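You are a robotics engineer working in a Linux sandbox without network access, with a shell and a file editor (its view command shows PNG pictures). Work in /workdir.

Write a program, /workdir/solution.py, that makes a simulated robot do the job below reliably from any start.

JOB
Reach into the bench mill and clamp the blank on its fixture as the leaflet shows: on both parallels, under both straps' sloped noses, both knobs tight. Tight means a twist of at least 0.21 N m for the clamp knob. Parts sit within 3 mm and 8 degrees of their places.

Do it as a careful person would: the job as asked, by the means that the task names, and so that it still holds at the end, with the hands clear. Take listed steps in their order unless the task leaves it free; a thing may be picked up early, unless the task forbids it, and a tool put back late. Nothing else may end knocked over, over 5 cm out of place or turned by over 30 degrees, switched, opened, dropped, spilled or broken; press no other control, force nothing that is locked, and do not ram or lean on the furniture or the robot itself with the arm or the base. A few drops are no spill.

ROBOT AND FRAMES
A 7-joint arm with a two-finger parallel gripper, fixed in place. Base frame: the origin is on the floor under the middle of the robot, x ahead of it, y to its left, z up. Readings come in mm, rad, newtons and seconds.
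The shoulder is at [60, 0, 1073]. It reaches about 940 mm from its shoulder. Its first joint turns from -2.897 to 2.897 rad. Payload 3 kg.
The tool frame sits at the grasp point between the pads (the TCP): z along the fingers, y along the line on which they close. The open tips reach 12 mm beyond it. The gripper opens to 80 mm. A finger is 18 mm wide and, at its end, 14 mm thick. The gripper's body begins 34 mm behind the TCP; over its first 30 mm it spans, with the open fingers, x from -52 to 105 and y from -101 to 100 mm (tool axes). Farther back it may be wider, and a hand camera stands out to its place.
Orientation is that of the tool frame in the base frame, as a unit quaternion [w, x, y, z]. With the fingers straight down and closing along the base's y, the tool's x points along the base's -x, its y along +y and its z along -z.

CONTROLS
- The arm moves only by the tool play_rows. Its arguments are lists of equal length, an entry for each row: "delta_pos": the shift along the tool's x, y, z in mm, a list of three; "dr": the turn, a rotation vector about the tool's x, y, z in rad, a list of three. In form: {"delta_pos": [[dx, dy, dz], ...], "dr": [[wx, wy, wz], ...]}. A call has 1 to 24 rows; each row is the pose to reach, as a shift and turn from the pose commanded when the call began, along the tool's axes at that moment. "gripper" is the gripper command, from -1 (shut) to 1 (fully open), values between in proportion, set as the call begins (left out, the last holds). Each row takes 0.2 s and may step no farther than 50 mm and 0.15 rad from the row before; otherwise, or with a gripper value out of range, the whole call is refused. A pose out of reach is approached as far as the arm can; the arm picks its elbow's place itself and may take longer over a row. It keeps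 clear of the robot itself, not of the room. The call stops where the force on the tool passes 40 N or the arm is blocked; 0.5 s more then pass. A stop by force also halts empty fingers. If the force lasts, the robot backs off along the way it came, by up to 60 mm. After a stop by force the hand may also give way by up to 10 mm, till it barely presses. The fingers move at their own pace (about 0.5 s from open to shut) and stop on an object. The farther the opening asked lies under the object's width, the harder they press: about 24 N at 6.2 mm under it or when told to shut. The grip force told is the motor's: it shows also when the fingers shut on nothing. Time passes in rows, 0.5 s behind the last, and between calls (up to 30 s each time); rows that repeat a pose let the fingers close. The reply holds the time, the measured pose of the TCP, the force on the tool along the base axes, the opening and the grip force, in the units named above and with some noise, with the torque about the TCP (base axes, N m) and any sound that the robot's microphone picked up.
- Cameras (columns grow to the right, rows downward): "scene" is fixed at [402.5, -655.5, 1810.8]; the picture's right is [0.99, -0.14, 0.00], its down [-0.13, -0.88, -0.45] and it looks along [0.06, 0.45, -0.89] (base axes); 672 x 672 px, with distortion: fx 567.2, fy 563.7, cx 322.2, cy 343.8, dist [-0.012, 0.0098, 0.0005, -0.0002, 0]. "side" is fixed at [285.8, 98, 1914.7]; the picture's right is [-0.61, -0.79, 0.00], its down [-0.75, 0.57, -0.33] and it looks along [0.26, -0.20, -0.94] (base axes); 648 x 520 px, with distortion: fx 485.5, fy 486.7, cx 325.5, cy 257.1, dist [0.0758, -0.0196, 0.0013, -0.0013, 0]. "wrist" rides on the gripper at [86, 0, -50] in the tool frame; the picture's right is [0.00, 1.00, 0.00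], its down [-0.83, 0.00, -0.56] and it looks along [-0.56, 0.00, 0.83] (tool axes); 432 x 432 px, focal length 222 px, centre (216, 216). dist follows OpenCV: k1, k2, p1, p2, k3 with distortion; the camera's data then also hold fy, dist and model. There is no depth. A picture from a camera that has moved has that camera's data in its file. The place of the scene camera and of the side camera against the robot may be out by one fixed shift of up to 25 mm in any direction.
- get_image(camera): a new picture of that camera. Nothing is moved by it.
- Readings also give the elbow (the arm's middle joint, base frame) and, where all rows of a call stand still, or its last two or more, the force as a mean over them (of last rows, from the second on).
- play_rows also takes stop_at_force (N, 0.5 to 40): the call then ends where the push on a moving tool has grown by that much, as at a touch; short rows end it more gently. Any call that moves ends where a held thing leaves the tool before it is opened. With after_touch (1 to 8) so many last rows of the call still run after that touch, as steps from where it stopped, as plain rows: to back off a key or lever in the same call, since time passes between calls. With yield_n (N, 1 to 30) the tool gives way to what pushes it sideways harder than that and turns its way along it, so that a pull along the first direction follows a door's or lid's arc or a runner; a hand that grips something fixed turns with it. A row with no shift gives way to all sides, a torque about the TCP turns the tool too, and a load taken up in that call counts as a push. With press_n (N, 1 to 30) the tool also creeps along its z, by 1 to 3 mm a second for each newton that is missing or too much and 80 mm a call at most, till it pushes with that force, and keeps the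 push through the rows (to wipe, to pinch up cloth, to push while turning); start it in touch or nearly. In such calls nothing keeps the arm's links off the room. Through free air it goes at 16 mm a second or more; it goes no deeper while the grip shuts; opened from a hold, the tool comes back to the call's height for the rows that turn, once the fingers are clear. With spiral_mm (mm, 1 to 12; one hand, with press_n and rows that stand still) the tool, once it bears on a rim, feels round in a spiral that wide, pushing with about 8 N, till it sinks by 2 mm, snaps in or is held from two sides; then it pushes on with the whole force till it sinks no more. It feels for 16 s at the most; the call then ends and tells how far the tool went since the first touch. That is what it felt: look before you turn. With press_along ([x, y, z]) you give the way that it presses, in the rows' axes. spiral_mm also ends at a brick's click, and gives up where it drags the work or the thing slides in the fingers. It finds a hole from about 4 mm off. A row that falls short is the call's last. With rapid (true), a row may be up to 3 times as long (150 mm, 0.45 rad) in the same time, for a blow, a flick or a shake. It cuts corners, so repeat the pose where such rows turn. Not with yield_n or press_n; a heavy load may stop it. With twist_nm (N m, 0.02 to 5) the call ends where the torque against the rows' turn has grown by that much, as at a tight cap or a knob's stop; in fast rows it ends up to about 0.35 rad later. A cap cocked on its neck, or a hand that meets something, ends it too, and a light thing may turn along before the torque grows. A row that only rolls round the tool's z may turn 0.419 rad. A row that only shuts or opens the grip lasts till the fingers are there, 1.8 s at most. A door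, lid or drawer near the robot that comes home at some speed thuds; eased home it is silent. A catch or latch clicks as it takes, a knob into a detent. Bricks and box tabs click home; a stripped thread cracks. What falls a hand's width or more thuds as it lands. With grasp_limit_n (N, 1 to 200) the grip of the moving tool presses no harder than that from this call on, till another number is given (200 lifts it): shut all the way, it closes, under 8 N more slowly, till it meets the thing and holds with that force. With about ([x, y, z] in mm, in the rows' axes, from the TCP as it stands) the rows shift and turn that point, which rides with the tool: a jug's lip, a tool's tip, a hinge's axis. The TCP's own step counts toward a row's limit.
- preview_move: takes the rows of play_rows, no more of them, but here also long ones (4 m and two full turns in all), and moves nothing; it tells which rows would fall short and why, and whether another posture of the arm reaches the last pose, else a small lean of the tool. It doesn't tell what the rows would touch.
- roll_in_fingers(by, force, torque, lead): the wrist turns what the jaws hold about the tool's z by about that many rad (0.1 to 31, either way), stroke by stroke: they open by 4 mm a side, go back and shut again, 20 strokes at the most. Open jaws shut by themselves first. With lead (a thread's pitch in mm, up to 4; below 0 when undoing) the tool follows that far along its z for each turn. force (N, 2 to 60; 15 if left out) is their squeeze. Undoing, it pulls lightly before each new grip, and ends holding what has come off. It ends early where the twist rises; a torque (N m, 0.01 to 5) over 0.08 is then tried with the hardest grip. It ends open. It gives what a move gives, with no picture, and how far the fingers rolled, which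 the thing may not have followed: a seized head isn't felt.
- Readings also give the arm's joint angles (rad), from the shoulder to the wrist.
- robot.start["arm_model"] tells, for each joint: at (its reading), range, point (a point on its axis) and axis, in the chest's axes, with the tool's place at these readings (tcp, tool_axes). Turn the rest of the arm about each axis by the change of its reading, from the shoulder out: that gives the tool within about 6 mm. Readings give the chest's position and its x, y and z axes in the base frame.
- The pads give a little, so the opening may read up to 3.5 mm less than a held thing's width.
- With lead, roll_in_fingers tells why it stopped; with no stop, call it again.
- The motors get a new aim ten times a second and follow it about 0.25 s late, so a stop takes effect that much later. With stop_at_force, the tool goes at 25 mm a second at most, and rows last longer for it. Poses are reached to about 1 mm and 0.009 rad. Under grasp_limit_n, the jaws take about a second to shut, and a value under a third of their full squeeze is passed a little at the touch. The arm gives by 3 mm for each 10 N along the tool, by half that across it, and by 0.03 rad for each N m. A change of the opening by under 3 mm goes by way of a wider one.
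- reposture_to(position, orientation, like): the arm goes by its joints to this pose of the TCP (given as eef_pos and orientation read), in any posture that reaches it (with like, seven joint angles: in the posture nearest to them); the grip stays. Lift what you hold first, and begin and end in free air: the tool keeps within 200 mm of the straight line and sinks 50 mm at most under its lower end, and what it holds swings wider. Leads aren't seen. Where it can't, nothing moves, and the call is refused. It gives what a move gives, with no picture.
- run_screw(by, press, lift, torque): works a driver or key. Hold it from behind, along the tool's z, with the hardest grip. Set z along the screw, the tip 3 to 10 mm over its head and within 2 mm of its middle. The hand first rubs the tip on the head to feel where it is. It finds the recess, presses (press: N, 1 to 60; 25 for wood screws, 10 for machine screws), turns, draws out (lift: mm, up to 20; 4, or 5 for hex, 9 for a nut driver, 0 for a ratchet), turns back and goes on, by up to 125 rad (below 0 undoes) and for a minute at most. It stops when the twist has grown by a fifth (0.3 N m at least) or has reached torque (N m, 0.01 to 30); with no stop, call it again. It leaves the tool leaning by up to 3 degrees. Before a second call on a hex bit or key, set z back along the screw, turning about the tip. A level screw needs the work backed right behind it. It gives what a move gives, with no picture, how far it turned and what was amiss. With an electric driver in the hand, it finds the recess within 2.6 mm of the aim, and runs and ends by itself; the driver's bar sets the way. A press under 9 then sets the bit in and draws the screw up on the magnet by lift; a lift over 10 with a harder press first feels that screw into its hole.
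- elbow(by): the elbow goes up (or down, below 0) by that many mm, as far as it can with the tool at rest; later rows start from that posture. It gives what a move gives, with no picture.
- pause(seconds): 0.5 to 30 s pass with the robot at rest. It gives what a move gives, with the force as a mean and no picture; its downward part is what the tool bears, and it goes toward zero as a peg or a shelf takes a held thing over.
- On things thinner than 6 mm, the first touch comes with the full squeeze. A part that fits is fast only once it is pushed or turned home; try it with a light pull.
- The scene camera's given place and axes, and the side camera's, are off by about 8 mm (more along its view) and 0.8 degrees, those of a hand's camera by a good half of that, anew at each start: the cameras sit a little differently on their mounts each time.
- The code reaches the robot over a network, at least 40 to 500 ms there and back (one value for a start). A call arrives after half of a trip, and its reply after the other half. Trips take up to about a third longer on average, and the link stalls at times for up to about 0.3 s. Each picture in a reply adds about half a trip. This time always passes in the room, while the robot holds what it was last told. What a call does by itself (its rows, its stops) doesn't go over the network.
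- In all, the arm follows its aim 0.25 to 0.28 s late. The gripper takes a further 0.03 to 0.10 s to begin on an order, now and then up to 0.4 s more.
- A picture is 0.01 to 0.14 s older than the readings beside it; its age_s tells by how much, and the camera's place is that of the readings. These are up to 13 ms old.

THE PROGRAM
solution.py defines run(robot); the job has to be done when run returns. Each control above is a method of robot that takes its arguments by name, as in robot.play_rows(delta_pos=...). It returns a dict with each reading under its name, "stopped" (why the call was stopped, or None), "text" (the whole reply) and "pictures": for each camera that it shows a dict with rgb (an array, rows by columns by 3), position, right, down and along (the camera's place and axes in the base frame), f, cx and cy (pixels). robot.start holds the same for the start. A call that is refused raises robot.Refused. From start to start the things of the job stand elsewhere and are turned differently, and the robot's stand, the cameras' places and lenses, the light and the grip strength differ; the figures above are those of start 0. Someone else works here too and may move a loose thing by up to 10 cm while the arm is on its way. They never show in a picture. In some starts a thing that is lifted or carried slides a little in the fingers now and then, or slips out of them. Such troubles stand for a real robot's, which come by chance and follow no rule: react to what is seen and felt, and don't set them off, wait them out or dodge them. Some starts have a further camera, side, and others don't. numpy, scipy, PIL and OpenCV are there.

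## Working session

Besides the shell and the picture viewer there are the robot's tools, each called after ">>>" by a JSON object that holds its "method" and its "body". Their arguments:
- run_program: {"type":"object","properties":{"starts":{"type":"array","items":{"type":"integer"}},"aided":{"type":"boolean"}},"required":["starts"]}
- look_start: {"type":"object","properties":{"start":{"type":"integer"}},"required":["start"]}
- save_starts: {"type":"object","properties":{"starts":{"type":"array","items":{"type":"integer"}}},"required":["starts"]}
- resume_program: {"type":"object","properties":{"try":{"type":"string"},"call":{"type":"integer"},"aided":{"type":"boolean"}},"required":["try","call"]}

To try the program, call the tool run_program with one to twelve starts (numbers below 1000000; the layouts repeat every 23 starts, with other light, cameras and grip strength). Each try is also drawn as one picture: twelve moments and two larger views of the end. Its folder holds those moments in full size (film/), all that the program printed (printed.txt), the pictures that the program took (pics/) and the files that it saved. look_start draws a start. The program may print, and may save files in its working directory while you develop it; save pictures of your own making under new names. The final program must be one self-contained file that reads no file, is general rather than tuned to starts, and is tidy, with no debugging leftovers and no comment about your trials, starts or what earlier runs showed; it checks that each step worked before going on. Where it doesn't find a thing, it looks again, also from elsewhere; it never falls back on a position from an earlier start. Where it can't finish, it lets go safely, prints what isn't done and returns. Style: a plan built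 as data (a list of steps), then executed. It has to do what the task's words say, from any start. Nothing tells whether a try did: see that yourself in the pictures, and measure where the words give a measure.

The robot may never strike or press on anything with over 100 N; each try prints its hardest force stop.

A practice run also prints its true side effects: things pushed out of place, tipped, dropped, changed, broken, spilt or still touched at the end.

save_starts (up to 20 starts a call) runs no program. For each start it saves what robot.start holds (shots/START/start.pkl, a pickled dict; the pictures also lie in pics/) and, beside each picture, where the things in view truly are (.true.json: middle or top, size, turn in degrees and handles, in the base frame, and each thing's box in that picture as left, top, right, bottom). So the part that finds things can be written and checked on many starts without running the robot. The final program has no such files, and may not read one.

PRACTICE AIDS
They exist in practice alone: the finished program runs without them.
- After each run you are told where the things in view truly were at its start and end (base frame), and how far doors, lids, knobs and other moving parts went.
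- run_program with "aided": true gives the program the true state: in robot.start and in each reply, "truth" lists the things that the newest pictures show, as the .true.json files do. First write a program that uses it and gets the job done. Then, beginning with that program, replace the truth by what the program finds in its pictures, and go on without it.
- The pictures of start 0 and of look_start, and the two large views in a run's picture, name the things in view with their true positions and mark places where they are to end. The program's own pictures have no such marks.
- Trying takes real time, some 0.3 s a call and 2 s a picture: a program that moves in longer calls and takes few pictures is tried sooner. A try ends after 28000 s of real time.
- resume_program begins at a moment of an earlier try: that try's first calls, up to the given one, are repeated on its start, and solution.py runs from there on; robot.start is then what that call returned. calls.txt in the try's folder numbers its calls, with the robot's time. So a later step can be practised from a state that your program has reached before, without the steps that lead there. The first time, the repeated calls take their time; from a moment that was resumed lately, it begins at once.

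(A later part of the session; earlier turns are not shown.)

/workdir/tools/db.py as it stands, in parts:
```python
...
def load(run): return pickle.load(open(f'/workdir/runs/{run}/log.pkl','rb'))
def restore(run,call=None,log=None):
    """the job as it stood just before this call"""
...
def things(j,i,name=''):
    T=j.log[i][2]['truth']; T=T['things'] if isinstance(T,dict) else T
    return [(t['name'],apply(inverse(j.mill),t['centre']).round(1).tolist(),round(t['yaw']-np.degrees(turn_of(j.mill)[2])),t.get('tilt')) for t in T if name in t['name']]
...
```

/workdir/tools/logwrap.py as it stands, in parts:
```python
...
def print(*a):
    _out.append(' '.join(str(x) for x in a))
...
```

```bash
cd /workdir; rm -rf /tmp/src_bak12; cp -r src /tmp/src_bak12; grep -v -E 'refined|gripped True|lowered' runs/045_start179/out.txt | cut -c1-150 | head -40; echo; grep -v -E 'refined|gripped True|lowered' runs/045_start181/out.txt | cut -c1-150 | head -90
```

```text
fixture at [619.9 199.9 841.4], turned -0.1 degrees, from 7 views
done: the fixture found
done: the parts looked for
seat parallel [-187.  279.  -88.] [17.  0.  5.] 9 w 12.0 t 52.5
   #50 play_rows stopped in row 3: it sank and bears again, or is held from two sides ['the tool went since the first touch: [0.1, 0.3, -0.5]']
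   seen [ 0.4 -0.1 -1. ] [-1.8  0.1  0.3] 0.67
carry parallel [  3. 284. -88.] [-120.  320.  -88.] 25 w 76.0 t 109.7
carry parallel [  5. 285. -88.] [-120.  320.  -88.] 26 w 76.0 t 129.8
seat parallel [-119.  320.  -88.] [-17.   0.   5.] 6 w 12.0 t 158.0
   #98 play_rows stopped in row 3: it sank and bears again, or is held from two sides ['the tool went since the first touch: [-0.5, 1.0, -0.2]']
   seen [ 0.  -0.5 -0.6] [-2.4 -0.5 -0.7] 0.65
done: both parallels in their pockets
seat blank [-28. 371. -89.] [ 0.  0. 28.] 1 w 48.0 t 214.0
   #116 play_rows stopped in row 5: the held thing left the tool ['heard: thud']
   LOST blank at [-106.  369.   59.]
a blank slipped out of the fingers
seat blank [-85. 373. -89.] [ 0.  0. 28.] 1 w 48.0 t 243.9
   #139 play_rows  ['the tool went since the first touch: [-0.2, 1.2, -0.3]']
   seen [ 0.6 -0.2 -0.6] [-0.9 -0.  -0.6] 0.76
done: the blank on the parallels
seat strap [   4. -510.  -93.] [ 0. 62. 46.] 9 w 24.0 t 313.8
   seen [-0.6 -0.4 -0.5] [ 0.8  0.1 -0.1] 0.71
seat strap [ 158. -301.  -93.] [  0. -62.  46.] 23 w 24.0 t 371.1
   #184 play_rows stopped in row 8: the held thing left the tool 
   LOST strap at [   2. -318.   90.]
a strap slipped out of the fingers
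carry strap [ -22. -470.  -88.] [   0. -480.  -90.] 42 w 61.0 t 402.5
seat strap [   0. -481.  -93.] [  0. -62.  46.] 9 w 24.0 t 438.8
   seen [-0.1  0.5 -0.6] [ 1.6 -0.1 -0.4] 0.74
done: both straps on their studs, noses on the blank
seat knob [-149. -312.  -87.] [ 0. 62. 65.] 7 w 32.0 t 488.5
   #243 play_rows stopped in row 6: the held thing left the tool ['heard: thud']
   LOST knob at [ -94. -313.   91.]
a knob slipped out of the fingers
carry knob [  22. -251.  -87.] [ -40. -360.  -87.] 21 w 32.0 t 519.4
seat knob [ -40. -361.  -88.] [ 0. 62. 65.] 7 w 32.0 t 551.0
   started [ 0.3 62.  82.2]
   #287 roll_in_fingers  ['fingers rolled: 2.967', 'strokes: 2']
   #290 roll_in_fingers  ['fingers rolled: 2.88', 'strokes: 2']
   #293 roll_in_fingers  ['fingers rolled: 2.845', 'strokes: 2']

fixture at [570.1 250.4 839.9], turned 0.1 degrees, from 7 views
done: the fixture found
done: the parts looked for
carry parallel [-117.  284.  -88.] [-80. 320. -88.] 18 w 76.0 t 52.0
   #45 play_rows stopped in row 5: the held thing left the tool ['heard: thud']
   LOST parallel at [-105.  320.   61.]
a parallel slipped out of the fingers
carry parallel [-79. 407. -94.] [  0. 400. -87.] 42 w 76.0 t 83.2
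   #60 play_rows stopped in row 24: the held thing left the tool 
   LOST parallel at [-10. 400. -35.]
a parallel slipped out of the fingers
carry parallel [-20. 413. -94.] [-40. 360. -94.] 119 w 76.0 t 120.4
carry parallel [-40. 360. -94.] [-40. 320. -87.] 44 w 76.0 t 151.3
   #94 play_rows stopped in row 3: the held thing left the tool 
   LOST parallel at [-47. 323. -55.]
a parallel slipped out of the fingers
carry parallel [-65. 316. -94.] [-80. 360. -87.] 43 w 76.0 t 180.8
   #106 play_rows stopped in row 20: the held thing left the tool 
   LOST parallel at [-82. 364. -32.]
a parallel slipped out of the fingers
carry parallel [-27. 278. -94.] [  0. 320. -94.] 136 w 76.0 t 203.1
carry parallel [  0. 321. -94.] [-40. 360. -87.] 37 w 76.0 t 233.6
carry parallel [-42. 360. -87.] [-40. 360. -88.] 2 w 12.0 t 264.9
   not there
seat parallel [-42. 360. -88.] [17.  0.  5.] 5 w 12.0 t 273.4
   #157 play_rows stopped in row 9: the held thing left the tool ['heard: thud']
   LOST parallel at [-94. 173. 152.]
a parallel slipped out of the fingers
   rough None
carry parallel [-73. 288. -94.] [-80. 320. -94.] 125 w 24.0 t 372.4
carry parallel [-79. 320. -94.] [-40. 360. -87.] 42 w 76.0 t 400.1
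   LOST parallel at [-49. 360. -55.]
a parallel slipped out of the fingers
seat parallel [-44. 358. -88.] [17.  0.  5.] 5 w 12.0 t 438.6
   #253 play_rows stopped in row 10: the held thing left the tool ['heard: thud']
   LOST parallel at [-103.  136.  159.]
a parallel slipped out of the fingers
   rough [-146.2  191.8   25.2] [10.6 69.7 30.5]
   seen [ -0.3 -12.4   5.5] [-6.9  4.6  0.4] 0.33
   NOT SEATED [-137.6  181.8   22.3] [ 3.8 72.2 35.6]
drag parallel [-170.   68.  -88.] [-170.  288.  -88.] 70 w 0.0 t 536.5
drag parallel [-169.   69.  -88.] [-169.  289.  -88.] 71 w 0.0 t 562.3
seat parallel [-169.  286.  -88.] [17.  0.  5.] 5 w 12.0 t 593.5
   #331 play_rows stopped in row 8: the held thing left the tool ['heard: thud']
   LOST parallel at [-105.  285.   90.]
a parallel slipped out of the fingers
carry parallel [-103.  284.  -94.] [-80. 320. -94.] 125 w 24.0 t 618.5
carry parallel [-79. 321. -94.] [-40. 360. -87.] 43 w 76.0 t 644.2
seat parallel [-43. 359. -88.] [17.  0.  5.] 5 w 12.0 t 687.4
   #391 play_rows stopped in row 3: the held thing left the tool 
   LOST parallel at [17. -1. 53.]
a parallel slipped out of the fingers
   rough [ 3.3  1.6 12.8] [  0.   -1.6 -89.2]
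   seen [ 0.1 -0.1  0.2] [0.1 1.6 0.7] 0.65
   NOT SEATED [ 3.3  1.4 13. ] [  1.3  -0.4 -88.5]
seat parallel [ 3.  1. 13.] [17.  0.  5.] 5 w 12.0 t 777.1
   seen [ 0.5 -0.  -0.2] [2.1 0.9 1. ] 0.67
drag parallel [ 33. 233. -88.] [-100.  323.  -88.] 72 w 0.0 t 821.9
drag parallel [ 32. 233. -88.] [-102.  320.  -88.] 73 w 0.0 t 844.5
drag parallel [ 32. 232. -88.] [-119.  329.  -88.] 72 w 0.0 t 849.3
seat parallel [-119.  330.  -88.] [-17.   0.   5.] 6 w 12.0 t 877.6
   seen [-0.7  0.5 -0.8] [ 0.1 -0.2  0.8] 0.65
done: both parallels in their pockets
seat blank [-154.  411.  -89.] [ 0.  0. 28.] 1 w 48.0 t 920.0
   seen [-0.7 -0.4 -0.2] [-1.2 -0.1 -0.1] 0.74
done: the blank on the parallels
seat strap [  78. -367.  -93.] [ 0. 62. 46.] 12 w 24.0 t 966.3
   seen [-0.1  0.4 -0.1] [1.2 0.  0.1] 0.7
seat strap [  -4. -316.  -93.] [  0. -62.  46.] 21 w 24.0 t 1021.9
   gripped False 37.9 0.0
seat strap [ -67. -361.  -93.] [  0. -62.  46.] 11 w 24.0 t 1047.3
   seen [ 0.6 -0.5  0.2] [-0.4  0.5  0.1] 0.69
done: both straps on their studs, noses on the blank
seat knob [  68. -462.  -87.] [ 0. 62. 65.] 7 w 32.0 t 1095.0
   started [-0.3 61.7 78.5]
   #610 roll_in_fingers  ['fingers rolled: 2.967', 'strokes: 2']
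   #613 roll_in_fingers  ['fingers rolled: 2.88', 'strokes: 2']
   #616 roll_in_fingers  ['fingers rolled: 2.845', 'strokes: 2']
   #619 roll_in_fingers  ['fingers rolled: 2.827', 'strokes: 2']
   #622 roll_in_fingers  ['fingers rolled: 2.827', 'strokes: 2']
   #625 roll_in_fingers  ['fingers rolled: 2.81', 'strokes: 2']
   #628 roll_in_fingers  ['fingers rolled: 2.81', 'strokes: 2']
   #631 roll_in_fingers  ['fingers rolled: 2.793', 'strokes: 2']
   #634 roll_in_fingers  ['fingers rolled: 2.81', 'strokes: 2']
   #637 roll_in_fingers  ['fingers rolled: 2.793', 'strokes: 2']
   #640 roll_in_fingers  ['fingers rolled: 2.81', 'strokes: 2']
   #643 roll_in_fingers the twist at the wrist rose to the torque asked for ['fingers rolled: 0.192', 'strokes: 2']
a knob bears a twist of 0.39 N m
   seen [ 0.1 -0.5  0.5] [ 0.9 -0.4 -5.3] 0.7
carry knob [ -96. -232.  -87.] [ -40. -320.  -87.] 19 w 32.0 t 1319.7
```

>>> {"method": "run_program", "body": {"starts": [186,187,188,189,190,191,193,194,195,196,197,198], "aided": true}}

```text
start 186: the program ran to its end; ended at 903 s after 369 calls; force stops 0; side effects: none; picture: runs/046_start186/film.png
truly, at the start (base frame, mm): short blank middle [405.0, 693.0, 751.0], turned -43.0 degrees; short parallel middle [420.0, 598.0, 752.0], turned 151.0 degrees; clamp strap middle [357.0, 23.0, 747.0], turned -42.0 degrees; short parallel middle [296.0, 669.0, 752.0], turned 141.0 degrees; clamp strap middle [483.0, 91.0, 747.0], turned 178.0 degrees; clamp knob middle [323.0, 88.0, 752.0], turned 6.0 degrees; clamp knob middle [429.0, -128.0, 752.0], turned -27.0 degrees
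truly, at the end (base frame, mm): short blank middle [470.0, 350.0, 868.0], turned -91.0 degrees; short parallel middle [453.0, 350.0, 845.0], turned 90.0 degrees; clamp strap middle [470.0, 411.0, 886.0], turned 90.0 degrees; short parallel middle [487.0, 350.0, 845.0], turned 90.0 degrees; clamp strap middle [469.0, 290.0, 886.0], turned -89.0 degrees; clamp knob middle [470.0, 288.0, 905.0], turned -92.0 degrees; clamp knob middle [470.0, 412.0, 905.0], turned 167.0 degrees
done: the hand clear

start 187: the program ran to its end; ended at 797 s after 362 calls; force stops 0; side effects: none; picture: runs/046_start187/film.png
truly, at the start (base frame, mm): short blank middle [512.0, 699.0, 751.0], turned 18.0 degrees; short parallel middle [575.0, 497.0, 752.0], turned -116.0 degrees; clamp strap middle [669.0, -26.0, 747.0], turned 77.0 degrees; short parallel middle [437.0, 599.0, 752.0], turned -60.0 degrees; clamp strap middle [518.0, -45.0, 747.0], turned -2.0 degrees; clamp knob middle [409.0, -64.0, 752.0], turned 47.0 degrees; clamp knob middle [411.0, 15.0, 752.0], turned -75.0 degrees
truly, at the end (base frame, mm): short blank middle [570.0, 250.0, 868.0], turned 90.0 degrees; short parallel middle [553.0, 250.0, 845.0], turned -90.0 degrees; clamp strap middle [571.0, 312.0, 886.0], turned 90.0 degrees; short parallel middle [587.0, 250.0, 845.0], turned -90.0 degrees; clamp strap middle [571.0, 189.0, 886.0], turned -90.0 degrees; clamp knob middle [570.0, 312.0, 905.0], turned -4.0 degrees; clamp knob middle [570.0, 188.0, 905.0], turned 178.0 degrees
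done: the hand clear

start 188: the program ran to its end; ended at 842 s after 370 calls; force stops 0; side effects: none; picture: runs/046_start188/film.png
truly, at the start (base frame, mm): short blank middle [594.0, -192.0, 751.0], turned 130.0 degrees; short parallel middle [766.0, -357.0, 752.0], turned 133.0 degrees; clamp strap middle [65.0, -691.0, 747.0], turned 39.0 degrees; short parallel middle [478.0, -238.0, 752.0], turned -145.0 degrees; clamp strap middle [244.0, -771.0, 747.0], turned 146.0 degrees; clamp knob middle [176.0, -581.0, 752.0], turned 24.0 degrees; clamp knob middle [144.0, -778.0, 752.0], turned 34.0 degrees
truly, at the end (base frame, mm): short blank middle [474.0, -473.0, 868.0], turned 44.0 degrees; short parallel middle [486.0, -486.0, 845.0], turned -135.0 degrees; clamp strap middle [518.0, -430.0, 886.0], turned 45.0 degrees; short parallel middle [462.0, -462.0, 845.0], turned -135.0 degrees; clamp strap middle [430.0, -518.0, 886.0], turned -135.0 degrees; clamp knob middle [518.0, -430.0, 905.0], turned -154.0 degrees; clamp knob middle [430.0, -518.0, 905.0], turned 177.0 degrees
done: the hand clear

start 189: the program ran to its end; ended at 901 s after 365 calls; force stops 0; side effects: none; picture: runs/046_start189/film.png
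truly, at the start (base frame, mm): short blank middle [165.0, 392.0, 751.0], turned -43.0 degrees; short parallel middle [51.0, 518.0, 752.0], turned 114.0 degrees; clamp strap middle [522.0, 155.0, 747.0], turned -63.0 degrees; short parallel middle [145.0, 580.0, 752.0], turned -166.0 degrees; clamp strap middle [654.0, 177.0, 747.0], turned 46.0 degrees; clamp knob middle [657.0, 83.0, 752.0], turned 155.0 degrees; clamp knob middle [689.0, 299.0, 752.0], turned 46.0 degrees
truly, at the end (base frame, mm): short blank middle [367.0, 438.0, 868.0], turned -45.0 degrees; short parallel middle [379.0, 451.0, 845.0], turned 135.0 degrees; clamp strap middle [324.0, 483.0, 886.0], turned 135.0 degrees; short parallel middle [356.0, 426.0, 845.0], turned -45.0 degrees; clamp strap middle [411.0, 396.0, 886.0], turned -45.0 degrees; clamp knob middle [324.0, 482.0, 905.0], turned 7.0 degrees; clamp knob middle [412.0, 395.0, 905.0], turned -109.0 degrees
done: the hand clear

start 190: the program ran to its end; ended at 777 s after 334 calls; force stops 0; side effects: none; picture: runs/046_start190/film.png
truly, at the start (base frame, mm): short blank middle [835.0, -420.0, 751.0], turned 110.0 degrees; short parallel middle [714.0, -521.0, 752.0], turned 81.0 degrees; clamp strap middle [71.0, -385.0, 747.0], turned 168.0 degrees; short parallel middle [684.0, -344.0, 752.0], turned -171.0 degrees; clamp strap middle [162.0, -649.0, 747.0], turned 145.0 degrees; clamp knob middle [-22.0, -663.0, 752.0], turned 22.0 degrees; clamp knob middle [128.0, -523.0, 752.0], turned -28.0 degrees
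truly, at the end (base frame, mm): short blank middle [401.0, -520.0, 868.0], turned 0.0 degrees; short parallel middle [400.0, -503.0, 845.0], turned -180.0 degrees; clamp strap middle [338.0, -520.0, 886.0], turned 180.0 degrees; short parallel middle [400.0, -537.0, 845.0], turned -180.0 degrees; clamp strap middle [462.0, -520.0, 886.0], turned 0.0 degrees; clamp knob middle [462.0, -520.0, 905.0], turned -119.0 degrees; clamp knob middle [338.0, -520.0, 905.0], turned -172.0 degrees
done: the hand clear

start 191: the program ran to its end; ended at 1155 s after 537 calls; force stops 0; side effects: none; picture: runs/046_start191/film.png
truly, at the start (base frame, mm): short blank middle [557.0, 720.0, 751.0], turned -19.0 degrees; short parallel middle [482.0, 521.0, 752.0], turned 52.0 degrees; clamp strap middle [395.0, 148.0, 747.0], turned 82.0 degrees; short parallel middle [630.0, 501.0, 752.0], turned 7.0 degrees; clamp strap middle [547.0, -126.0, 747.0], turned -76.0 degrees; clamp knob middle [461.0, -72.0, 752.0], turned -12.0 degrees; clamp knob middle [628.0, -10.0, 752.0], turned -66.0 degrees
truly, at the end (base frame, mm): short blank middle [570.0, 251.0, 868.0], turned -91.0 degrees; short parallel middle [587.0, 250.0, 845.0], turned 90.0 degrees; clamp strap middle [570.0, 189.0, 886.0], turned -90.0 degrees; short parallel middle [553.0, 251.0, 845.0], turned 90.0 degrees; clamp strap middle [571.0, 312.0, 886.0], turned 90.0 degrees; clamp knob middle [570.0, 312.0, 905.0], turned -153.0 degrees; clamp knob middle [570.0, 188.0, 905.0], turned 147.0 degrees
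done: the hand clear

start 193: the program ran to its end; ended at 912 s after 386 calls; force stops 0; side effects: none; picture: runs/046_start193/film.png
truly, at the start (base frame, mm): short blank middle [193.0, 843.0, 751.0], turned 58.0 degrees; short parallel middle [390.0, 751.0, 752.0], turned 37.0 degrees; clamp strap middle [740.0, 273.0, 747.0], turned 64.0 degrees; short parallel middle [259.0, 751.0, 752.0], turned -145.0 degrees; clamp strap middle [366.0, 419.0, 747.0], turned 137.0 degrees; clamp knob middle [644.0, 189.0, 752.0], turned 11.0 degrees; clamp knob middle [719.0, 201.0, 752.0], turned -40.0 degrees
truly, at the end (base frame, mm): short blank middle [510.0, 509.0, 868.0], turned 135.0 degrees; short parallel middle [498.0, 497.0, 845.0], turned -45.0 degrees; clamp strap middle [466.0, 553.0, 886.0], turned 135.0 degrees; short parallel middle [521.0, 522.0, 845.0], turned 135.0 degrees; clamp strap middle [553.0, 465.0, 886.0], turned -45.0 degrees; clamp knob middle [553.0, 465.0, 905.0], turned 146.0 degrees; clamp knob middle [465.0, 553.0, 905.0], turned 142.0 degrees
done: the hand clear

start 194: the program ran to its end; ended at 842 s after 331 calls; force stops 0; side effects: none; picture: runs/046_start194/film.png
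truly, at the start (base frame, mm): short blank middle [-10.0, 787.0, 751.0], turned -12.0 degrees; short parallel middle [-90.0, 675.0, 752.0], turned 14.0 degrees; clamp strap middle [530.0, 274.0, 747.0], turned 120.0 degrees; short parallel middle [89.0, 677.0, 752.0], turned 99.0 degrees; clamp strap middle [682.0, 285.0, 747.0], turned 56.0 degrees; clamp knob middle [471.0, 101.0, 752.0], turned 146.0 degrees; clamp knob middle [451.0, 247.0, 752.0], turned 116.0 degrees
truly, at the end (base frame, mm): short blank middle [297.0, 510.0, 868.0], turned -46.0 degrees; short parallel middle [310.0, 521.0, 845.0], turned -45.0 degrees; clamp strap middle [341.0, 465.0, 886.0], turned -45.0 degrees; short parallel middle [285.0, 498.0, 845.0], turned 135.0 degrees; clamp strap middle [253.0, 553.0, 886.0], turned 135.0 degrees; clamp knob middle [253.0, 553.0, 905.0], turned -3.0 degrees; clamp knob middle [341.0, 465.0, 905.0], turned -76.0 degrees
done: the hand clear

start 195: the program ran to its end; ended at 891 s after 376 calls; force stops 0; side effects: none; picture: runs/046_start195/film.png
truly, at the start (base frame, mm): short blank middle [938.0, -42.0, 751.0], turned -81.0 degrees; short parallel middle [850.0, 4.0, 752.0], turned 6.0 degrees; clamp strap middle [358.0, -365.0, 747.0], turned -61.0 degrees; short parallel middle [877.0, -174.0, 752.0], turned -52.0 degrees; clamp strap middle [305.0, -557.0, 747.0], turned -171.0 degrees; clamp knob middle [423.0, -474.0, 752.0], turned -18.0 degrees; clamp knob middle [535.0, -558.0, 752.0], turned -142.0 degrees
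truly, at the end (base frame, mm): short blank middle [651.0, -297.0, 868.0], turned -135.0 degrees; short parallel middle [663.0, -309.0, 845.0], turned 45.0 degrees; clamp strap middle [607.0, -340.0, 886.0], turned -134.0 degrees; short parallel middle [638.0, -285.0, 845.0], turned -134.0 degrees; clamp strap middle [695.0, -253.0, 886.0], turned 45.0 degrees; clamp knob middle [694.0, -253.0, 905.0], turned -166.0 degrees; clamp knob middle [607.0, -341.0, 905.0], turned 149.0 degrees
done: the hand clear

start 196: the program ran to its end; ended at 973 s after 447 calls; force stops 0; side effects: none; picture: runs/046_start196/film.png
truly, at the start (base frame, mm): short blank middle [500.0, 731.0, 751.0], turned -12.0 degrees; short parallel middle [560.0, 570.0, 752.0], turned -26.0 degrees; clamp strap middle [496.0, 38.0, 747.0], turned -17.0 degrees; short parallel middle [622.0, 564.0, 752.0], turned -93.0 degrees; clamp strap middle [439.0, 130.0, 747.0], turned 40.0 degrees; clamp knob middle [573.0, 34.0, 752.0], turned 29.0 degrees; clamp knob middle [716.0, -28.0, 752.0], turned -70.0 degrees
truly, at the end (base frame, mm): short blank middle [620.0, 300.0, 868.0], turned -90.0 degrees; short parallel middle [637.0, 301.0, 845.0], turned -89.0 degrees; clamp strap middle [620.0, 238.0, 886.0], turned -90.0 degrees; short parallel middle [603.0, 300.0, 845.0], turned 90.0 degrees; clamp strap middle [619.0, 361.0, 886.0], turned 90.0 degrees; clamp knob middle [620.0, 362.0, 905.0], turned -97.0 degrees; clamp knob middle [620.0, 238.0, 905.0], turned 141.0 degrees
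done: the hand clear

start 197: the program ran to its end; ended at 777 s after 335 calls; force stops 0; side effects: none; picture: runs/046_start197/film.png
truly, at the start (base frame, mm): short blank middle [135.0, 709.0, 751.0], turned 133.0 degrees; short parallel middle [169.0, 806.0, 752.0], turned -153.0 degrees; clamp strap middle [852.0, 215.0, 747.0], turned -125.0 degrees; short parallel middle [268.0, 702.0, 752.0], turned -24.0 degrees; clamp strap middle [681.0, 177.0, 747.0], turned -75.0 degrees; clamp knob middle [695.0, 446.0, 753.0], turned -37.0 degrees; clamp knob middle [652.0, 266.0, 752.0], turned 32.0 degrees
truly, at the end (base frame, mm): short blank middle [474.0, 545.0, 868.0], turned 135.0 degrees; short parallel middle [486.0, 556.0, 845.0], turned 135.0 degrees; clamp strap middle [518.0, 501.0, 886.0], turned -45.0 degrees; short parallel middle [461.0, 533.0, 845.0], turned -45.0 degrees; clamp strap middle [430.0, 588.0, 886.0], turned 135.0 degrees; clamp knob middle [518.0, 501.0, 905.0], turned 170.0 degrees; clamp knob middle [430.0, 588.0, 905.0], turned -71.0 degrees
done: the hand clear

start 198: the program ran to its end; ended at 928 s after 436 calls; force stops 0; side effects: none; picture: runs/046_start198/film.png
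truly, at the start (base frame, mm): short blank middle [553.0, 396.0, 751.0], turned 4.0 degrees; short parallel middle [416.0, 351.0, 752.0], turned -103.0 degrees; clamp strap middle [470.0, -211.0, 747.0], turned 46.0 degrees; short parallel middle [703.0, 350.0, 752.0], turned -93.0 degrees; clamp strap middle [542.0, -155.0, 747.0], turned -68.0 degrees; clamp knob middle [738.0, -154.0, 752.0], turned 29.0 degrees; clamp knob middle [668.0, -250.0, 752.0], turned -7.0 degrees
truly, at the end (base frame, mm): short blank middle [620.0, 100.0, 868.0], turned 90.0 degrees; short parallel middle [637.0, 100.0, 845.0], turned 90.0 degrees; clamp strap middle [620.0, 163.0, 886.0], turned 90.0 degrees; short parallel middle [603.0, 100.0, 845.0], turned -90.0 degrees; clamp strap middle [620.0, 38.0, 886.0], turned -90.0 degrees; clamp knob middle [620.0, 38.0, 905.0], turned -119.0 degrees; clamp knob middle [620.0, 162.0, 905.0], turned -144.0 degrees
done: the hand clear
```

```bash
cd /workdir; for d in runs/046_*; do echo "$d lost $(grep -c LOST $d/out.txt) twists $(grep -o 'twist of [0-9.]*' $d/out.txt | cut -c10- | tr '\n' ' ') giveups $(grep -c 'given up' $d/out.txt) falsegrip $(grep -c 'gripped False' $d/out.txt) rough $(grep -c rough $d/out.txt) drags $(grep -c ^drag $d/out.txt)"; done; grep -h -A2 rough runs/046_*/out.txt | cut -c1-120; df -h /workdir | tail -1
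```

```text
runs/046_start186 lost 0 twists 0.38 0.44  giveups 0 falsegrip 0 rough 0 drags 4
runs/046_start187 lost 0 twists 0.44 0.40  giveups 0 falsegrip 0 rough 0 drags 2
runs/046_start188 lost 0 twists 0.43 0.48  giveups 0 falsegrip 0 rough 0 drags 0
runs/046_start189 lost 0 twists 0.40 0.43  giveups 0 falsegrip 0 rough 0 drags 1
runs/046_start190 lost 0 twists 0.39 0.40  giveups 0 falsegrip 0 rough 0 drags 0
runs/046_start191 lost 2 twists 0.43 0.40  giveups 0 falsegrip 0 rough 2 drags 3
runs/046_start193 lost 3 twists 0.51 0.43  giveups 0 falsegrip 0 rough 0 drags 2
runs/046_start194 lost 0 twists 0.52 0.43  giveups 0 falsegrip 0 rough 0 drags 0
runs/046_start195 lost 0 twists 0.38 0.40  giveups 0 falsegrip 1 rough 0 drags 4
runs/046_start196 lost 0 twists 0.41 0.43  giveups 0 falsegrip 0 rough 0 drags 5
runs/046_start197 lost 0 twists 0.39 0.46  giveups 0 falsegrip 0 rough 0 drags 1
runs/046_start198 lost 0 twists 0.38 0.38  giveups 0 falsegrip 0 rough 0 drags 2
   rough [-1.8  0.6 23.2] [ 7.2 72.8  9.5]
   seen [ 1.6  0.8 -0.3] [-0.8 -0.6 -3.2] 0.36
   NOT SEATED [-1.7  1.7 21.8] [ 4.5 72.2  7.2]
--
   rough [3.8 1.7 9.6] [ 103.7 -105.6  -34.6]
   seen [-0.4 -1.1  2.5] [-179.1    1.9   -0.3] 0.43
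   NOT SEATED [3.1 2.1 7. ] [-30.1  28.3 -86.4]
/dev/vda        252G   13G   69G  16% /
```

```bash
cd /workdir && grep -v -E 'refined|gripped True|lowered|roll_in' runs/046_start191/out.txt | cut -c1-150 | head -40; cat > /tmp/t6.py <<'EOF'
from db import *
log=load('046_start191'); j=restore('046_start191',log=log)
last=None
for i,(n,kw,r) in enumerate(log[:330]):
    if n=='get_image':
        t=things(j,i,'parallel')
        s=str([(x[1],x[2]) for x in t])
        if s!=last and len(t)==2: print(i,s); last=s
EOF
cd tools && export OMP_NUM_THREADS=1 && PYTHONPATH=$PYTHONPATH:. timeout 500 python3 /tmp/t6.py
```

```text
fixture at [570.3 249.9 840.5], turned -0.0 degrees, from 7 views
done: the fixture found
done: the parts looked for
carry parallel [-89. 270. -88.] [-80. 320. -88.] 11 w 12.0 t 51.3
seat parallel [-81. 321. -88.] [17.  0.  5.] 5 w 12.0 t 85.7
   seen [-0.6 -0.  -0.5] [-2.6 -0.3  0.1] 0.69
drag parallel [ 59. 250. -88.] [-104.  325.  -88.] 74 w 0.0 t 131.9
seat parallel [-104.  325.  -88.] [-17.   0.   5.] 6 w 12.0 t 174.6
   seen [-0.   0.6 -0.9] [ 1.7 -0.5  0.4] 0.67
done: both parallels in their pockets
drag blank [-14. 469. -89.] [-74. 417. -89.] 48 w 0.0 t 218.4
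seat blank [-74. 417. -89.] [ 0.  0. 28.] 2 w 48.0 t 251.5
   #151 play_rows stopped in row 11: the held thing left the tool ['heard: thud']
   LOST blank at [-80. 209. 153.]
a blank slipped out of the fingers
   rough [-1.8  0.6 23.2] [ 7.2 72.8  9.5]
   seen [ 1.6  0.8 -0.3] [-0.8 -0.6 -3.2] 0.36
   NOT SEATED [-1.7  1.7 21.8] [ 4.5 72.2  7.2]
seat blank [-66. 320. -89.] [ 0.  0. 28.] 2 w 48.0 t 377.5
   #219 play_rows stopped in row 9: the held thing left the tool ['heard: thud']
   LOST blank at [-103.  154.  153.]
a blank slipped out of the fingers
   rough [3.8 1.7 9.6] [ 103.7 -105.6  -34.6]
   seen [-0.4 -1.1  2.5] [-179.1    1.9   -0.3] 0.43
   NOT SEATED [3.1 2.1 7. ] [-30.1  28.3 -86.4]
seat blank [-122.  274.  -89.] [ 0.  0. 28.] 14 w 48.0 t 498.9
   #295 play_rows  ['the tool went since the first touch: [0.0, 0.9, -1.8]']
   seen [0.7 0.2 0. ] [ 0.2  0.4 -1.3] 0.81
done: the blank on the parallels
seat strap [ -23. -376.  -93.] [ 0. 62. 46.] 11 w 24.0 t 561.0
   seen [-0.2  0.7 -0.3] [ 0.8  0.  -0.1] 0.74
drag strap [-175. -102.  -93.] [-197. -261.  -93.] 137 w 0.0 t 620.4
seat strap [-197. -260.  -93.] [  0. -62.  46.] 14 w 24.0 t 653.6
   seen [ 0.4 -0.  -0.5] [-0.5  0.1  0.1] 0.73
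done: both straps on their studs, noses on the blank
seat knob [-109. -322.  -87.] [ 0. 62. 65.] 7 w 32.0 t 702.8
   started [-0.5 62.2 78.1]
a knob bears a twist of 0.43 N m
   seen [-0.2  0.3 -0.3] [ 1.5 -0.6 -2.6] 0.77
carry knob [  58. -260.  -87.] [ -40. -320.  -87.] 19 w 32.0 t 909.5
3 [([-88.5, 271.1, -88.5], 52), ([59.5, 251.2, -88.5], 7)]
47 [([-80.6, 320.1, -44.5], 60), ([59.5, 251.2, -88.5], 7)]
53 [([-80.6, 320.1, -88.5], 60), ([59.5, 251.2, -88.5], 7)]
70 [([15.7, 1.2, 51.5], 90), ([59.5, 251.2, -88.5], 7)]
76 [([16.7, 0.2, 4.5], 90), ([59.5, 251.2, -88.5], 7)]
99 [([16.7, 0.2, 4.5], 90), ([-103.6, 325.1, -88.5], 7)]
114 [([16.7, 0.2, 4.5], 90), ([-17.3, 0.1, 52.5], 90)]
120 [([16.7, 0.2, 4.5], 90), ([-17.3, 1.1, 4.5], 90)]
```

>>> {"method": "run_program", "body": {"starts": [199,200,201,202,203,204,205,206,207,208,209,210], "aided": true}}

```text
start 199: the program ran to its end; ended at 882 s after 376 calls; force stops 0; side effects: none; picture: runs/047_start199/film.png
truly, at the start (base frame, mm): short blank middle [112.0, 749.0, 751.0], turned -171.0 degrees; short parallel middle [325.0, 747.0, 752.0], turned -68.0 degrees; clamp strap middle [516.0, 200.0, 747.0], turned 17.0 degrees; short parallel middle [167.0, 595.0, 752.0], turned 93.0 degrees; clamp strap middle [661.0, 305.0, 747.0], turned 0.0 degrees; clamp knob middle [547.0, 268.0, 752.0], turned 161.0 degrees; clamp knob middle [741.0, 232.0, 752.0], turned 66.0 degrees
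truly, at the end (base frame, mm): short blank middle [438.0, 510.0, 868.0], turned 135.0 degrees; short parallel middle [427.0, 497.0, 845.0], turned -45.0 degrees; clamp strap middle [395.0, 553.0, 886.0], turned 135.0 degrees; clamp strap middle [482.0, 465.0, 886.0], turned -45.0 degrees; clamp knob middle [482.0, 465.0, 905.0], turned 9.0 degrees; clamp knob middle [395.0, 553.0, 905.0], turned -151.0 degrees
done: the hand clear

start 200: the program ran to its end; ended at 1260 s after 508 calls; force stops 0; side effects: none; picture: runs/047_start200/film.png
truly, at the start (base frame, mm): short blank middle [866.0, 278.0, 751.0], turned -107.0 degrees; short parallel middle [626.0, 128.0, 752.0], turned 47.0 degrees; clamp strap middle [350.0, -169.0, 747.0], turned 102.0 degrees; short parallel middle [784.0, 94.0, 752.0], turned 130.0 degrees; clamp strap middle [463.0, -276.0, 747.0], turned -37.0 degrees; clamp knob middle [419.0, -375.0, 752.0], turned -169.0 degrees; clamp knob middle [619.0, -397.0, 752.0], turned 173.0 degrees
truly, at the end (base frame, mm): short blank middle [651.0, -84.0, 868.0], turned -135.0 degrees; short parallel middle [662.0, -97.0, 845.0], turned 45.0 degrees; clamp strap middle [695.0, -42.0, 886.0], turned 45.0 degrees; short parallel middle [638.0, -73.0, 845.0], turned 45.0 degrees; clamp strap middle [607.0, -129.0, 886.0], turned -135.0 degrees; clamp knob middle [694.0, -41.0, 905.0], turned -120.0 degrees; clamp knob middle [607.0, -129.0, 905.0], turned 99.0 degrees
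done: the hand clear

start 201: the program ran to its end; ended at 926 s after 374 calls; force stops 0; side effects: none; picture: runs/047_start201/film.png
truly, at the start (base frame, mm): short blank middle [163.0, 720.0, 751.0], turned 163.0 degrees; short parallel middle [306.0, 719.0, 752.0], turned -94.0 degrees; clamp strap middle [843.0, 142.0, 747.0], turned 13.0 degrees; short parallel middle [241.0, 560.0, 752.0], turned -123.0 degrees; clamp strap middle [659.0, 245.0, 747.0], turned 83.0 degrees; clamp knob middle [896.0, 302.0, 752.0], turned -122.0 degrees; clamp knob middle [713.0, 120.0, 752.0], turned 75.0 degrees
truly, at the end (base frame, mm): short blank middle [510.0, 509.0, 868.0], turned 135.0 degrees; short parallel middle [521.0, 521.0, 845.0], turned -44.0 degrees; clamp strap middle [467.0, 552.0, 886.0], turned 135.0 degrees; short parallel middle [497.0, 497.0, 845.0], turned -45.0 degrees; clamp strap middle [553.0, 465.0, 886.0], turned -45.0 degrees; clamp knob middle [553.0, 465.0, 905.0], turned 163.0 degrees; clamp knob middle [465.0, 553.0, 905.0], turned -95.0 degrees
done: the hand clear

start 202: the program ran to its end; ended at 1053 s after 414 calls; force stops 0; side effects: none; picture: runs/047_start202/film.png
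truly, at the start (base frame, mm): short blank middle [593.0, 572.0, 751.0], turned -9.0 degrees; short parallel middle [625.0, 484.0, 752.0], turned -23.0 degrees; clamp strap middle [624.0, -310.0, 747.0], turned 50.0 degrees; short parallel middle [433.0, 479.0, 752.0], turned 112.0 degrees; clamp strap middle [778.0, -101.0, 747.0], turned 54.0 degrees; clamp knob middle [642.0, -51.0, 752.0], turned -87.0 degrees; clamp knob middle [469.0, -111.0, 752.0], turned -2.0 degrees
truly, at the end (base frame, mm): short blank middle [621.0, 200.0, 868.0], turned -90.0 degrees; short parallel middle [603.0, 200.0, 845.0], turned -90.0 degrees; clamp strap middle [620.0, 262.0, 886.0], turned 90.0 degrees; short parallel middle [637.0, 201.0, 845.0], turned 91.0 degrees; clamp strap middle [620.0, 139.0, 886.0], turned -90.0 degrees; clamp knob middle [620.0, 138.0, 905.0], turned 145.0 degrees; clamp knob middle [620.0, 262.0, 905.0], turned -172.0 degrees
done: the hand clear

start 203: the program ran to its end; ended at 1324 s after 604 calls; force stops 0; side effects: none; picture: runs/047_start203/film.png
truly, at the start (base frame, mm): short blank middle [16.0, 775.0, 751.0], turned -63.0 degrees; short parallel middle [60.0, 678.0, 752.0], turned -138.0 degrees; clamp strap middle [405.0, 202.0, 747.0], turned 34.0 degrees; short parallel middle [-115.0, 708.0, 752.0], turned -109.0 degrees; clamp strap middle [525.0, 266.0, 747.0], turned -176.0 degrees; clamp knob middle [322.0, 234.0, 752.0], turned 30.0 degrees
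truly, at the end (base frame, mm): short blank middle [296.0, 510.0, 868.0], turned -45.0 degrees; short parallel middle [309.0, 521.0, 845.0], turned -45.0 degrees; clamp strap middle [341.0, 465.0, 886.0], turned -45.0 degrees; short parallel middle [285.0, 497.0, 845.0], turned -45.0 degrees; clamp strap middle [253.0, 553.0, 886.0], turned 135.0 degrees; clamp knob middle [253.0, 553.0, 905.0], turned 113.0 degrees; clamp knob middle [341.0, 465.0, 905.0], turned -83.0 degrees
done: the hand clear

start 204: the program ran to its end; ended at 838 s after 361 calls; force stops 0; side effects: none; picture: runs/047_start204/film.png
truly, at the start (base frame, mm): short blank middle [416.0, 662.0, 751.0], turned -21.0 degrees; short parallel middle [453.0, 535.0, 752.0], turned -4.0 degrees; clamp strap middle [566.0, -65.0, 747.0], turned 48.0 degrees; short parallel middle [400.0, 318.0, 752.0], turned 69.0 degrees; clamp strap middle [649.0, -117.0, 747.0], turned 33.0 degrees; clamp knob middle [638.0, -212.0, 752.0], turned -37.0 degrees; clamp knob middle [474.0, 18.0, 752.0], turned 43.0 degrees
truly, at the end (base frame, mm): short blank middle [569.0, 251.0, 868.0], turned -90.0 degrees; short parallel middle [587.0, 251.0, 845.0], turned -89.0 degrees; clamp strap middle [569.0, 188.0, 886.0], turned -89.0 degrees; short parallel middle [553.0, 251.0, 845.0], turned 90.0 degrees; clamp strap middle [570.0, 313.0, 886.0], turned 90.0 degrees; clamp knob middle [570.0, 312.0, 905.0], turned 137.0 degrees; clamp knob middle [570.0, 188.0, 905.0], turned -84.0 degrees
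done: the hand clear

start 205: the program ran to its end; ended at 979 s after 432 calls; force stops 0; side effects: none; picture: runs/047_start205/film.png
truly, at the start (base frame, mm): short blank middle [688.0, 28.0, 751.0], turned 161.0 degrees; short parallel middle [856.0, 71.0, 752.0], turned 121.0 degrees; clamp strap middle [256.0, -466.0, 747.0], turned 120.0 degrees; short parallel middle [754.0, 59.0, 752.0], turned 129.0 degrees; clamp strap middle [269.0, -326.0, 747.0], turned -63.0 degrees; clamp knob middle [477.0, -554.0, 752.0], turned 158.0 degrees; clamp knob middle [330.0, -299.0, 752.0], turned 119.0 degrees
truly, at the end (base frame, mm): short blank middle [579.0, -227.0, 868.0], turned -135.0 degrees; short parallel middle [592.0, -238.0, 845.0], turned 45.0 degrees; clamp strap middle [624.0, -183.0, 886.0], turned 45.0 degrees; short parallel middle [568.0, -214.0, 845.0], turned -135.0 degrees; clamp strap middle [536.0, -270.0, 886.0], turned -135.0 degrees; clamp knob middle [624.0, -183.0, 905.0], turned 19.0 degrees; clamp knob middle [536.0, -270.0, 905.0], turned 149.0 degrees
done: the hand clear

start 206: the program ran to its end; ended at 1046 s after 391 calls; force stops 0; side effects: none; picture: runs/047_start206/film.png
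truly, at the start (base frame, mm): short blank middle [863.0, 351.0, 751.0], turned 40.0 degrees; short parallel middle [903.0, 235.0, 752.0], turned 7.0 degrees; clamp strap middle [218.0, -314.0, 747.0], turned -29.0 degrees; short parallel middle [799.0, 177.0, 752.0], turned 161.0 degrees; clamp strap middle [527.0, -340.0, 747.0], turned -45.0 degrees; clamp knob middle [398.0, -84.0, 752.0], turned 110.0 degrees; clamp knob middle [617.0, -437.0, 752.0], turned 136.0 degrees
truly, at the end (base frame, mm): short blank middle [651.0, -84.0, 868.0], turned 45.0 degrees; short parallel middle [662.0, -97.0, 845.0], turned 45.0 degrees; clamp strap middle [694.0, -41.0, 886.0], turned 45.0 degrees; short parallel middle [639.0, -73.0, 845.0], turned -135.0 degrees; clamp strap middle [607.0, -129.0, 886.0], turned -135.0 degrees; clamp knob middle [694.0, -41.0, 905.0], turned -110.0 degrees; clamp knob middle [607.0, -129.0, 905.0], turned 18.0 degrees
done: the hand clear

start 207: the program ran to its end; ended at 1016 s after 449 calls; force stops 0; side effects: none; picture: runs/047_start207/film.png
truly, at the start (base frame, mm): short blank middle [879.0, 141.0, 751.0], turned 82.0 degrees; short parallel middle [767.0, 29.0, 752.0], turned 105.0 degrees; clamp strap middle [473.0, -425.0, 747.0], turned -67.0 degrees; short parallel middle [852.0, -26.0, 752.0], turned -50.0 degrees; clamp strap middle [294.0, -351.0, 747.0], turned -55.0 degrees; clamp knob middle [533.0, -505.0, 752.0], turned -101.0 degrees; clamp knob middle [523.0, -603.0, 752.0], turned -39.0 degrees
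truly, at the end (base frame, mm): short blank middle [650.0, -226.0, 868.0], turned 45.0 degrees; clamp strap middle [608.0, -270.0, 886.0], turned -135.0 degrees; short parallel middle [638.0, -214.0, 845.0], turned -135.0 degrees; clamp strap middle [695.0, -183.0, 886.0], turned 45.0 degrees; clamp knob middle [607.0, -270.0, 905.0], turned 106.0 degrees; clamp knob middle [694.0, -182.0, 905.0], turned 163.0 degrees
done: the hand clear

start 208: the program ran to its end; ended at 1002 s after 430 calls; force stops 0; side effects: none; picture: runs/047_start208/film.png
truly, at the start (base frame, mm): short blank middle [365.0, 699.0, 751.0], turned -86.0 degrees; short parallel middle [359.0, 518.0, 752.0], turned 93.0 degrees; clamp strap middle [473.0, 83.0, 747.0], turned -152.0 degrees; short parallel middle [485.0, 667.0, 752.0], turned 61.0 degrees; clamp strap middle [555.0, 147.0, 747.0], turned -149.0 degrees; clamp knob middle [631.0, -20.0, 752.0], turned -152.0 degrees; clamp knob middle [640.0, 91.0, 752.0], turned 105.0 degrees
truly, at the end (base frame, mm): short blank middle [521.0, 400.0, 868.0], turned -90.0 degrees; clamp strap middle [519.0, 338.0, 886.0], turned -88.0 degrees; short parallel middle [503.0, 400.0, 845.0], turned 90.0 degrees; clamp strap middle [520.0, 461.0, 886.0], turned 90.0 degrees; clamp knob middle [520.0, 462.0, 905.0], turned 119.0 degrees; clamp knob middle [520.0, 338.0, 905.0], turned -28.0 degrees
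done: the hand clear

start 209: the program ran to its end; ended at 1133 s after 450 calls; force stops 0; side effects: none; picture: runs/047_start209/film.png
truly, at the start (base frame, mm): short blank middle [405.0, 693.0, 751.0], turned -43.0 degrees; short parallel middle [421.0, 598.0, 752.0], turned 151.0 degrees; clamp strap middle [357.0, 23.0, 747.0], turned -42.0 degrees; short parallel middle [296.0, 669.0, 752.0], turned 141.0 degrees; clamp knob middle [323.0, 88.0, 752.0], turned 6.0 degrees; clamp knob middle [429.0, -128.0, 752.0], turned -27.0 degrees
truly, at the end (base frame, mm): short blank middle [470.0, 351.0, 868.0], turned -90.0 degrees; short parallel middle [453.0, 350.0, 845.0], turned 90.0 degrees; clamp strap middle [469.0, 411.0, 886.0], turned 90.0 degrees; short parallel middle [487.0, 350.0, 845.0], turned 90.0 degrees; clamp strap middle [471.0, 289.0, 886.0], turned -90.0 degrees; clamp knob middle [470.0, 288.0, 905.0], turned -117.0 degrees; clamp knob middle [470.0, 412.0, 905.0], turned -111.0 degrees
done: the hand clear

start 210: the program ran to its end; ended at 911 s after 350 calls; force stops 0; side effects: none; picture: runs/047_start210/film.png
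truly, at the start (base frame, mm): short blank middle [512.0, 699.0, 751.0], turned 18.0 degrees; short parallel middle [575.0, 497.0, 752.0], turned -116.0 degrees; clamp strap middle [669.0, -26.0, 747.0], turned 77.0 degrees; short parallel middle [436.0, 600.0, 752.0], turned -60.0 degrees; clamp strap middle [518.0, -45.0, 747.0], turned -2.0 degrees; clamp knob middle [409.0, -64.0, 752.0], turned 47.0 degrees; clamp knob middle [411.0, 15.0, 752.0], turned -75.0 degrees
truly, at the end (base frame, mm): short blank middle [570.0, 250.0, 868.0], turned 90.0 degrees; short parallel middle [553.0, 251.0, 845.0], turned 90.0 degrees; clamp strap middle [570.0, 311.0, 886.0], turned 90.0 degrees; short parallel middle [587.0, 250.0, 845.0], turned -90.0 degrees; clamp strap middle [570.0, 188.0, 886.0], turned -90.0 degrees; clamp knob middle [570.0, 312.0, 905.0], turned -127.0 degrees; clamp knob middle [570.0, 188.0, 905.0], turned -170.0 degrees
done: the hand clear
```

```bash
cd /workdir; for d in runs/047_*; do echo "$d lost $(grep -c LOST $d/out.txt) twists $(grep -o 'twist of [0-9.]*' $d/out.txt | cut -c10- | tr '\n' ' ') giveups $(grep -c 'given up' $d/out.txt) falsegrip $(grep -c 'gripped False' $d/out.txt) rough $(grep -c rough $d/out.txt) drags $(grep -c ^drag $d/out.txt)"; done; grep -h -A2 rough runs/047_*/out.txt | cut -c1-120; cat > /tmp/t6.py <<'EOF'
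from db import *
for s in (199,207,208):
    run=f'047_start{s}'; log=load(run); j=restore(run,log=log)
    L=[(i,things(j,i,'parallel')) for i,(n,kw,r) in enumerate(log) if n=='get_image']
    i,t=[x for x in L if len(x[1])==2][-1]; print(s,i,len(log),[(x[1],x[2]) for x in t])
EOF
cd tools && export OMP_NUM_THREADS=1 && PYTHONPATH=$PYTHONPATH:. timeout 500 python3 /tmp/t6.py; cd ..;  grep -v -E 'refined|gripped True|lowered|roll_in' runs/047_start203/out.txt | cut -c1-130 | head -70
```

```text
runs/047_start199 lost 0 twists 0.45 0.42  giveups 0 falsegrip 0 rough 0 drags 3
runs/047_start200 lost 3 twists 0.37 0.31  giveups 0 falsegrip 0 rough 0 drags 4
runs/047_start201 lost 0 twists 0.39 0.39  giveups 0 falsegrip 1 rough 0 drags 1
runs/047_start202 lost 1 twists 0.42 0.39  giveups 0 falsegrip 0 rough 1 drags 0
runs/047_start203 lost 2 twists 0.48 0.43  giveups 0 falsegrip 0 rough 1 drags 1
runs/047_start204 lost 0 twists 0.39 0.46  giveups 0 falsegrip 0 rough 0 drags 2
runs/047_start205 lost 0 twists 0.49 0.44  giveups 0 falsegrip 2 rough 0 drags 3
runs/047_start206 lost 0 twists 0.43 0.40  giveups 0 falsegrip 0 rough 0 drags 6
runs/047_start207 lost 0 twists 0.35 0.25  giveups 0 falsegrip 0 rough 0 drags 4
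runs/047_start208 lost 0 twists 0.40 0.38  giveups 0 falsegrip 0 rough 0 drags 3
runs/047_start209 lost 1 twists 0.41 0.41  giveups 0 falsegrip 0 rough 1 drags 2
runs/047_start210 lost 0 twists 0.42 0.40  giveups 0 falsegrip 0 rough 0 drags 2
   rough [  5.6 284.6 -88.2] [-169.7   35.1   -2.8]
   seen [0.  1.1 0.2] [173.3  -0.3   0.1] 0.67
   NOT SEATED [  5.2 283.6 -88.4] [  0.1  -0.5 -23.2]
--
   rough [13.   0.3  5.7] [ 18.9 -11.2 -86. ]
   seen [ 0.7 -0.9  0.6] [  3.9   2.7 179.3] 0.55
   NOT SEATED [12.  -0.4  5.9] [ -7.9 -19.7  92. ]
--
   rough [4.5 9.  6.5] [   5.5 -123.9 -128.1]
   seen [-0.1  0.3 -0.2] [0.3 0.  1.4] 0.68
   NOT SEATED [4.6 8.7 6.8] [   4.  -123.6 -127. ]
199 375 377 [([-16.9, -0.6, 4.1], -90), ([16.3, 0.1, 4.1], 90)]
207 448 450 [([16.9, 0.4, 5.3], 90), ([-17.8, -0.2, 5.3], -90)]
208 428 431 [([16.8, -0.1, 5.7], 90), ([-17.2, -0.1, 5.7], 90)]
fixture at [297.1 509.1 840.9], turned 45.0 degrees, from 7 views
done: the fixture found
done: the parts looked for
seat parallel [-151.  431.  -88.] [17.  0.  5.] 6 w 12.0 t 58.1
   #49 play_rows stopped in row 15: the held thing left the tool 
   LOST parallel at [18.  1. 63.]
a parallel slipped out of the fingers
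   rough [13.   0.3  5.7] [ 18.9 -11.2 -86. ]
   seen [ 0.7 -0.9  0.6] [  3.9   2.7 179.3] 0.55
   NOT SEATED [12.  -0.4  5.9] [ -7.9 -19.7  92. ]
carry parallel [-48. 287. -88.] [-80. 320. -88.] 17 w 76.0 t 146.1
carry parallel [-80. 320. -88.] [-80. 320. -88.] 1 w 12.0 t 195.1
carry parallel [-80. 320. -88.] [-80. 320. -88.] 1 w 12.0 t 225.9
carry parallel [-78. 320. -88.] [-80. 320. -88.] 1 w 12.0 t 262.9
carry parallel [-80. 321. -88.] [-80. 320. -88.] 1 w 12.0 t 300.7
carry parallel [12. -0.  6.] [  0. 320. -88.] 126 w 12.0 t 337.3
seat parallel [-80. 320. -88.] [17.  0.  5.] 6 w 12.0 t 379.8
   seen [ 0.1 -0.8 -1.5] [-1.2  0.2 -0.8] 0.63
seat parallel [  1. 322. -88.] [-17.   0.   5.] 11 w 12.0 t 430.9
   seen [ 0.1 -0.  -1. ] [ 0.5 -0.4 -0.3] 0.69
done: both parallels in their pockets
seat blank [ 20. 427. -89.] [ 0.  0. 28.] 4 w 48.0 t 486.1
   seen [ 0.6  0.3 -0.6] [ 0.1 -0.6 -0. ] 0.8
done: the blank on the parallels
seat strap [ -11. -333.  -93.] [ 0. 62. 46.] 11 w 24.0 t 536.3
   seen [-0.8  0.1 -0.7] [ 0.9 -0.2 -0.6] 0.73
drag strap [-141. -294.  -93.] [-129. -332.  -93.] 48 w 0.0 t 586.1
seat strap [-129. -332.  -93.] [  0. -62.  46.] 10 w 24.0 t 618.9
   #336 play_rows stopped in row 7: the held thing left the tool 
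   LOST strap at [ -81. -333.   -8.]
a strap slipped out of the fingers
carry strap [ -84. -279.  -93.] [ -80. -320.  -93.] 211 w 24.0 t 638.6
carry strap [ -80. -320.  -93.] [ -40. -360.  -87.] 132 w 61.0 t 669.2
carry strap [ -36. -362.  -88.] [ -40. -400.  -89.] 39 w 61.0 t 704.5
seat strap [ -41. -400.  -93.] [  0. -62.  46.] 9 w 24.0 t 735.1
   seen [ 0.1 -0.4 -0.5] [ 1.3 -0.5 -0.4] 0.74
done: both straps on their studs, noses on the blank
carry knob [-176. -213.  -87.] [ -80. -320.  -87.] 16 w 32.0 t 779.5
seat knob [ -80. -320.  -87.] [ 0. 62. 65.] 7 w 32.0 t 837.9
   started [-0.2 62.2 77.8]
a knob bears a twist of 0.48 N m
   seen [-0.4  0.1  0.1] [-0.  -0.3 -2.3] 0.77
carry knob [ 178. -309.  -88.] [  80. -400.  -87.] 17 w 32.0 t 1054.3
seat knob [  80. -400.  -87.] [  0. -62.  65.] 7 w 32.0 t 1097.6
   started [ -0.4 -61.8  81.5]
a knob bears a twist of 0.43 N m
   seen [ 0.1  0.2 -0.3] [ 0.1 -0.8  6.8] 0.74
done: both knobs tight
done: the hand clear
```

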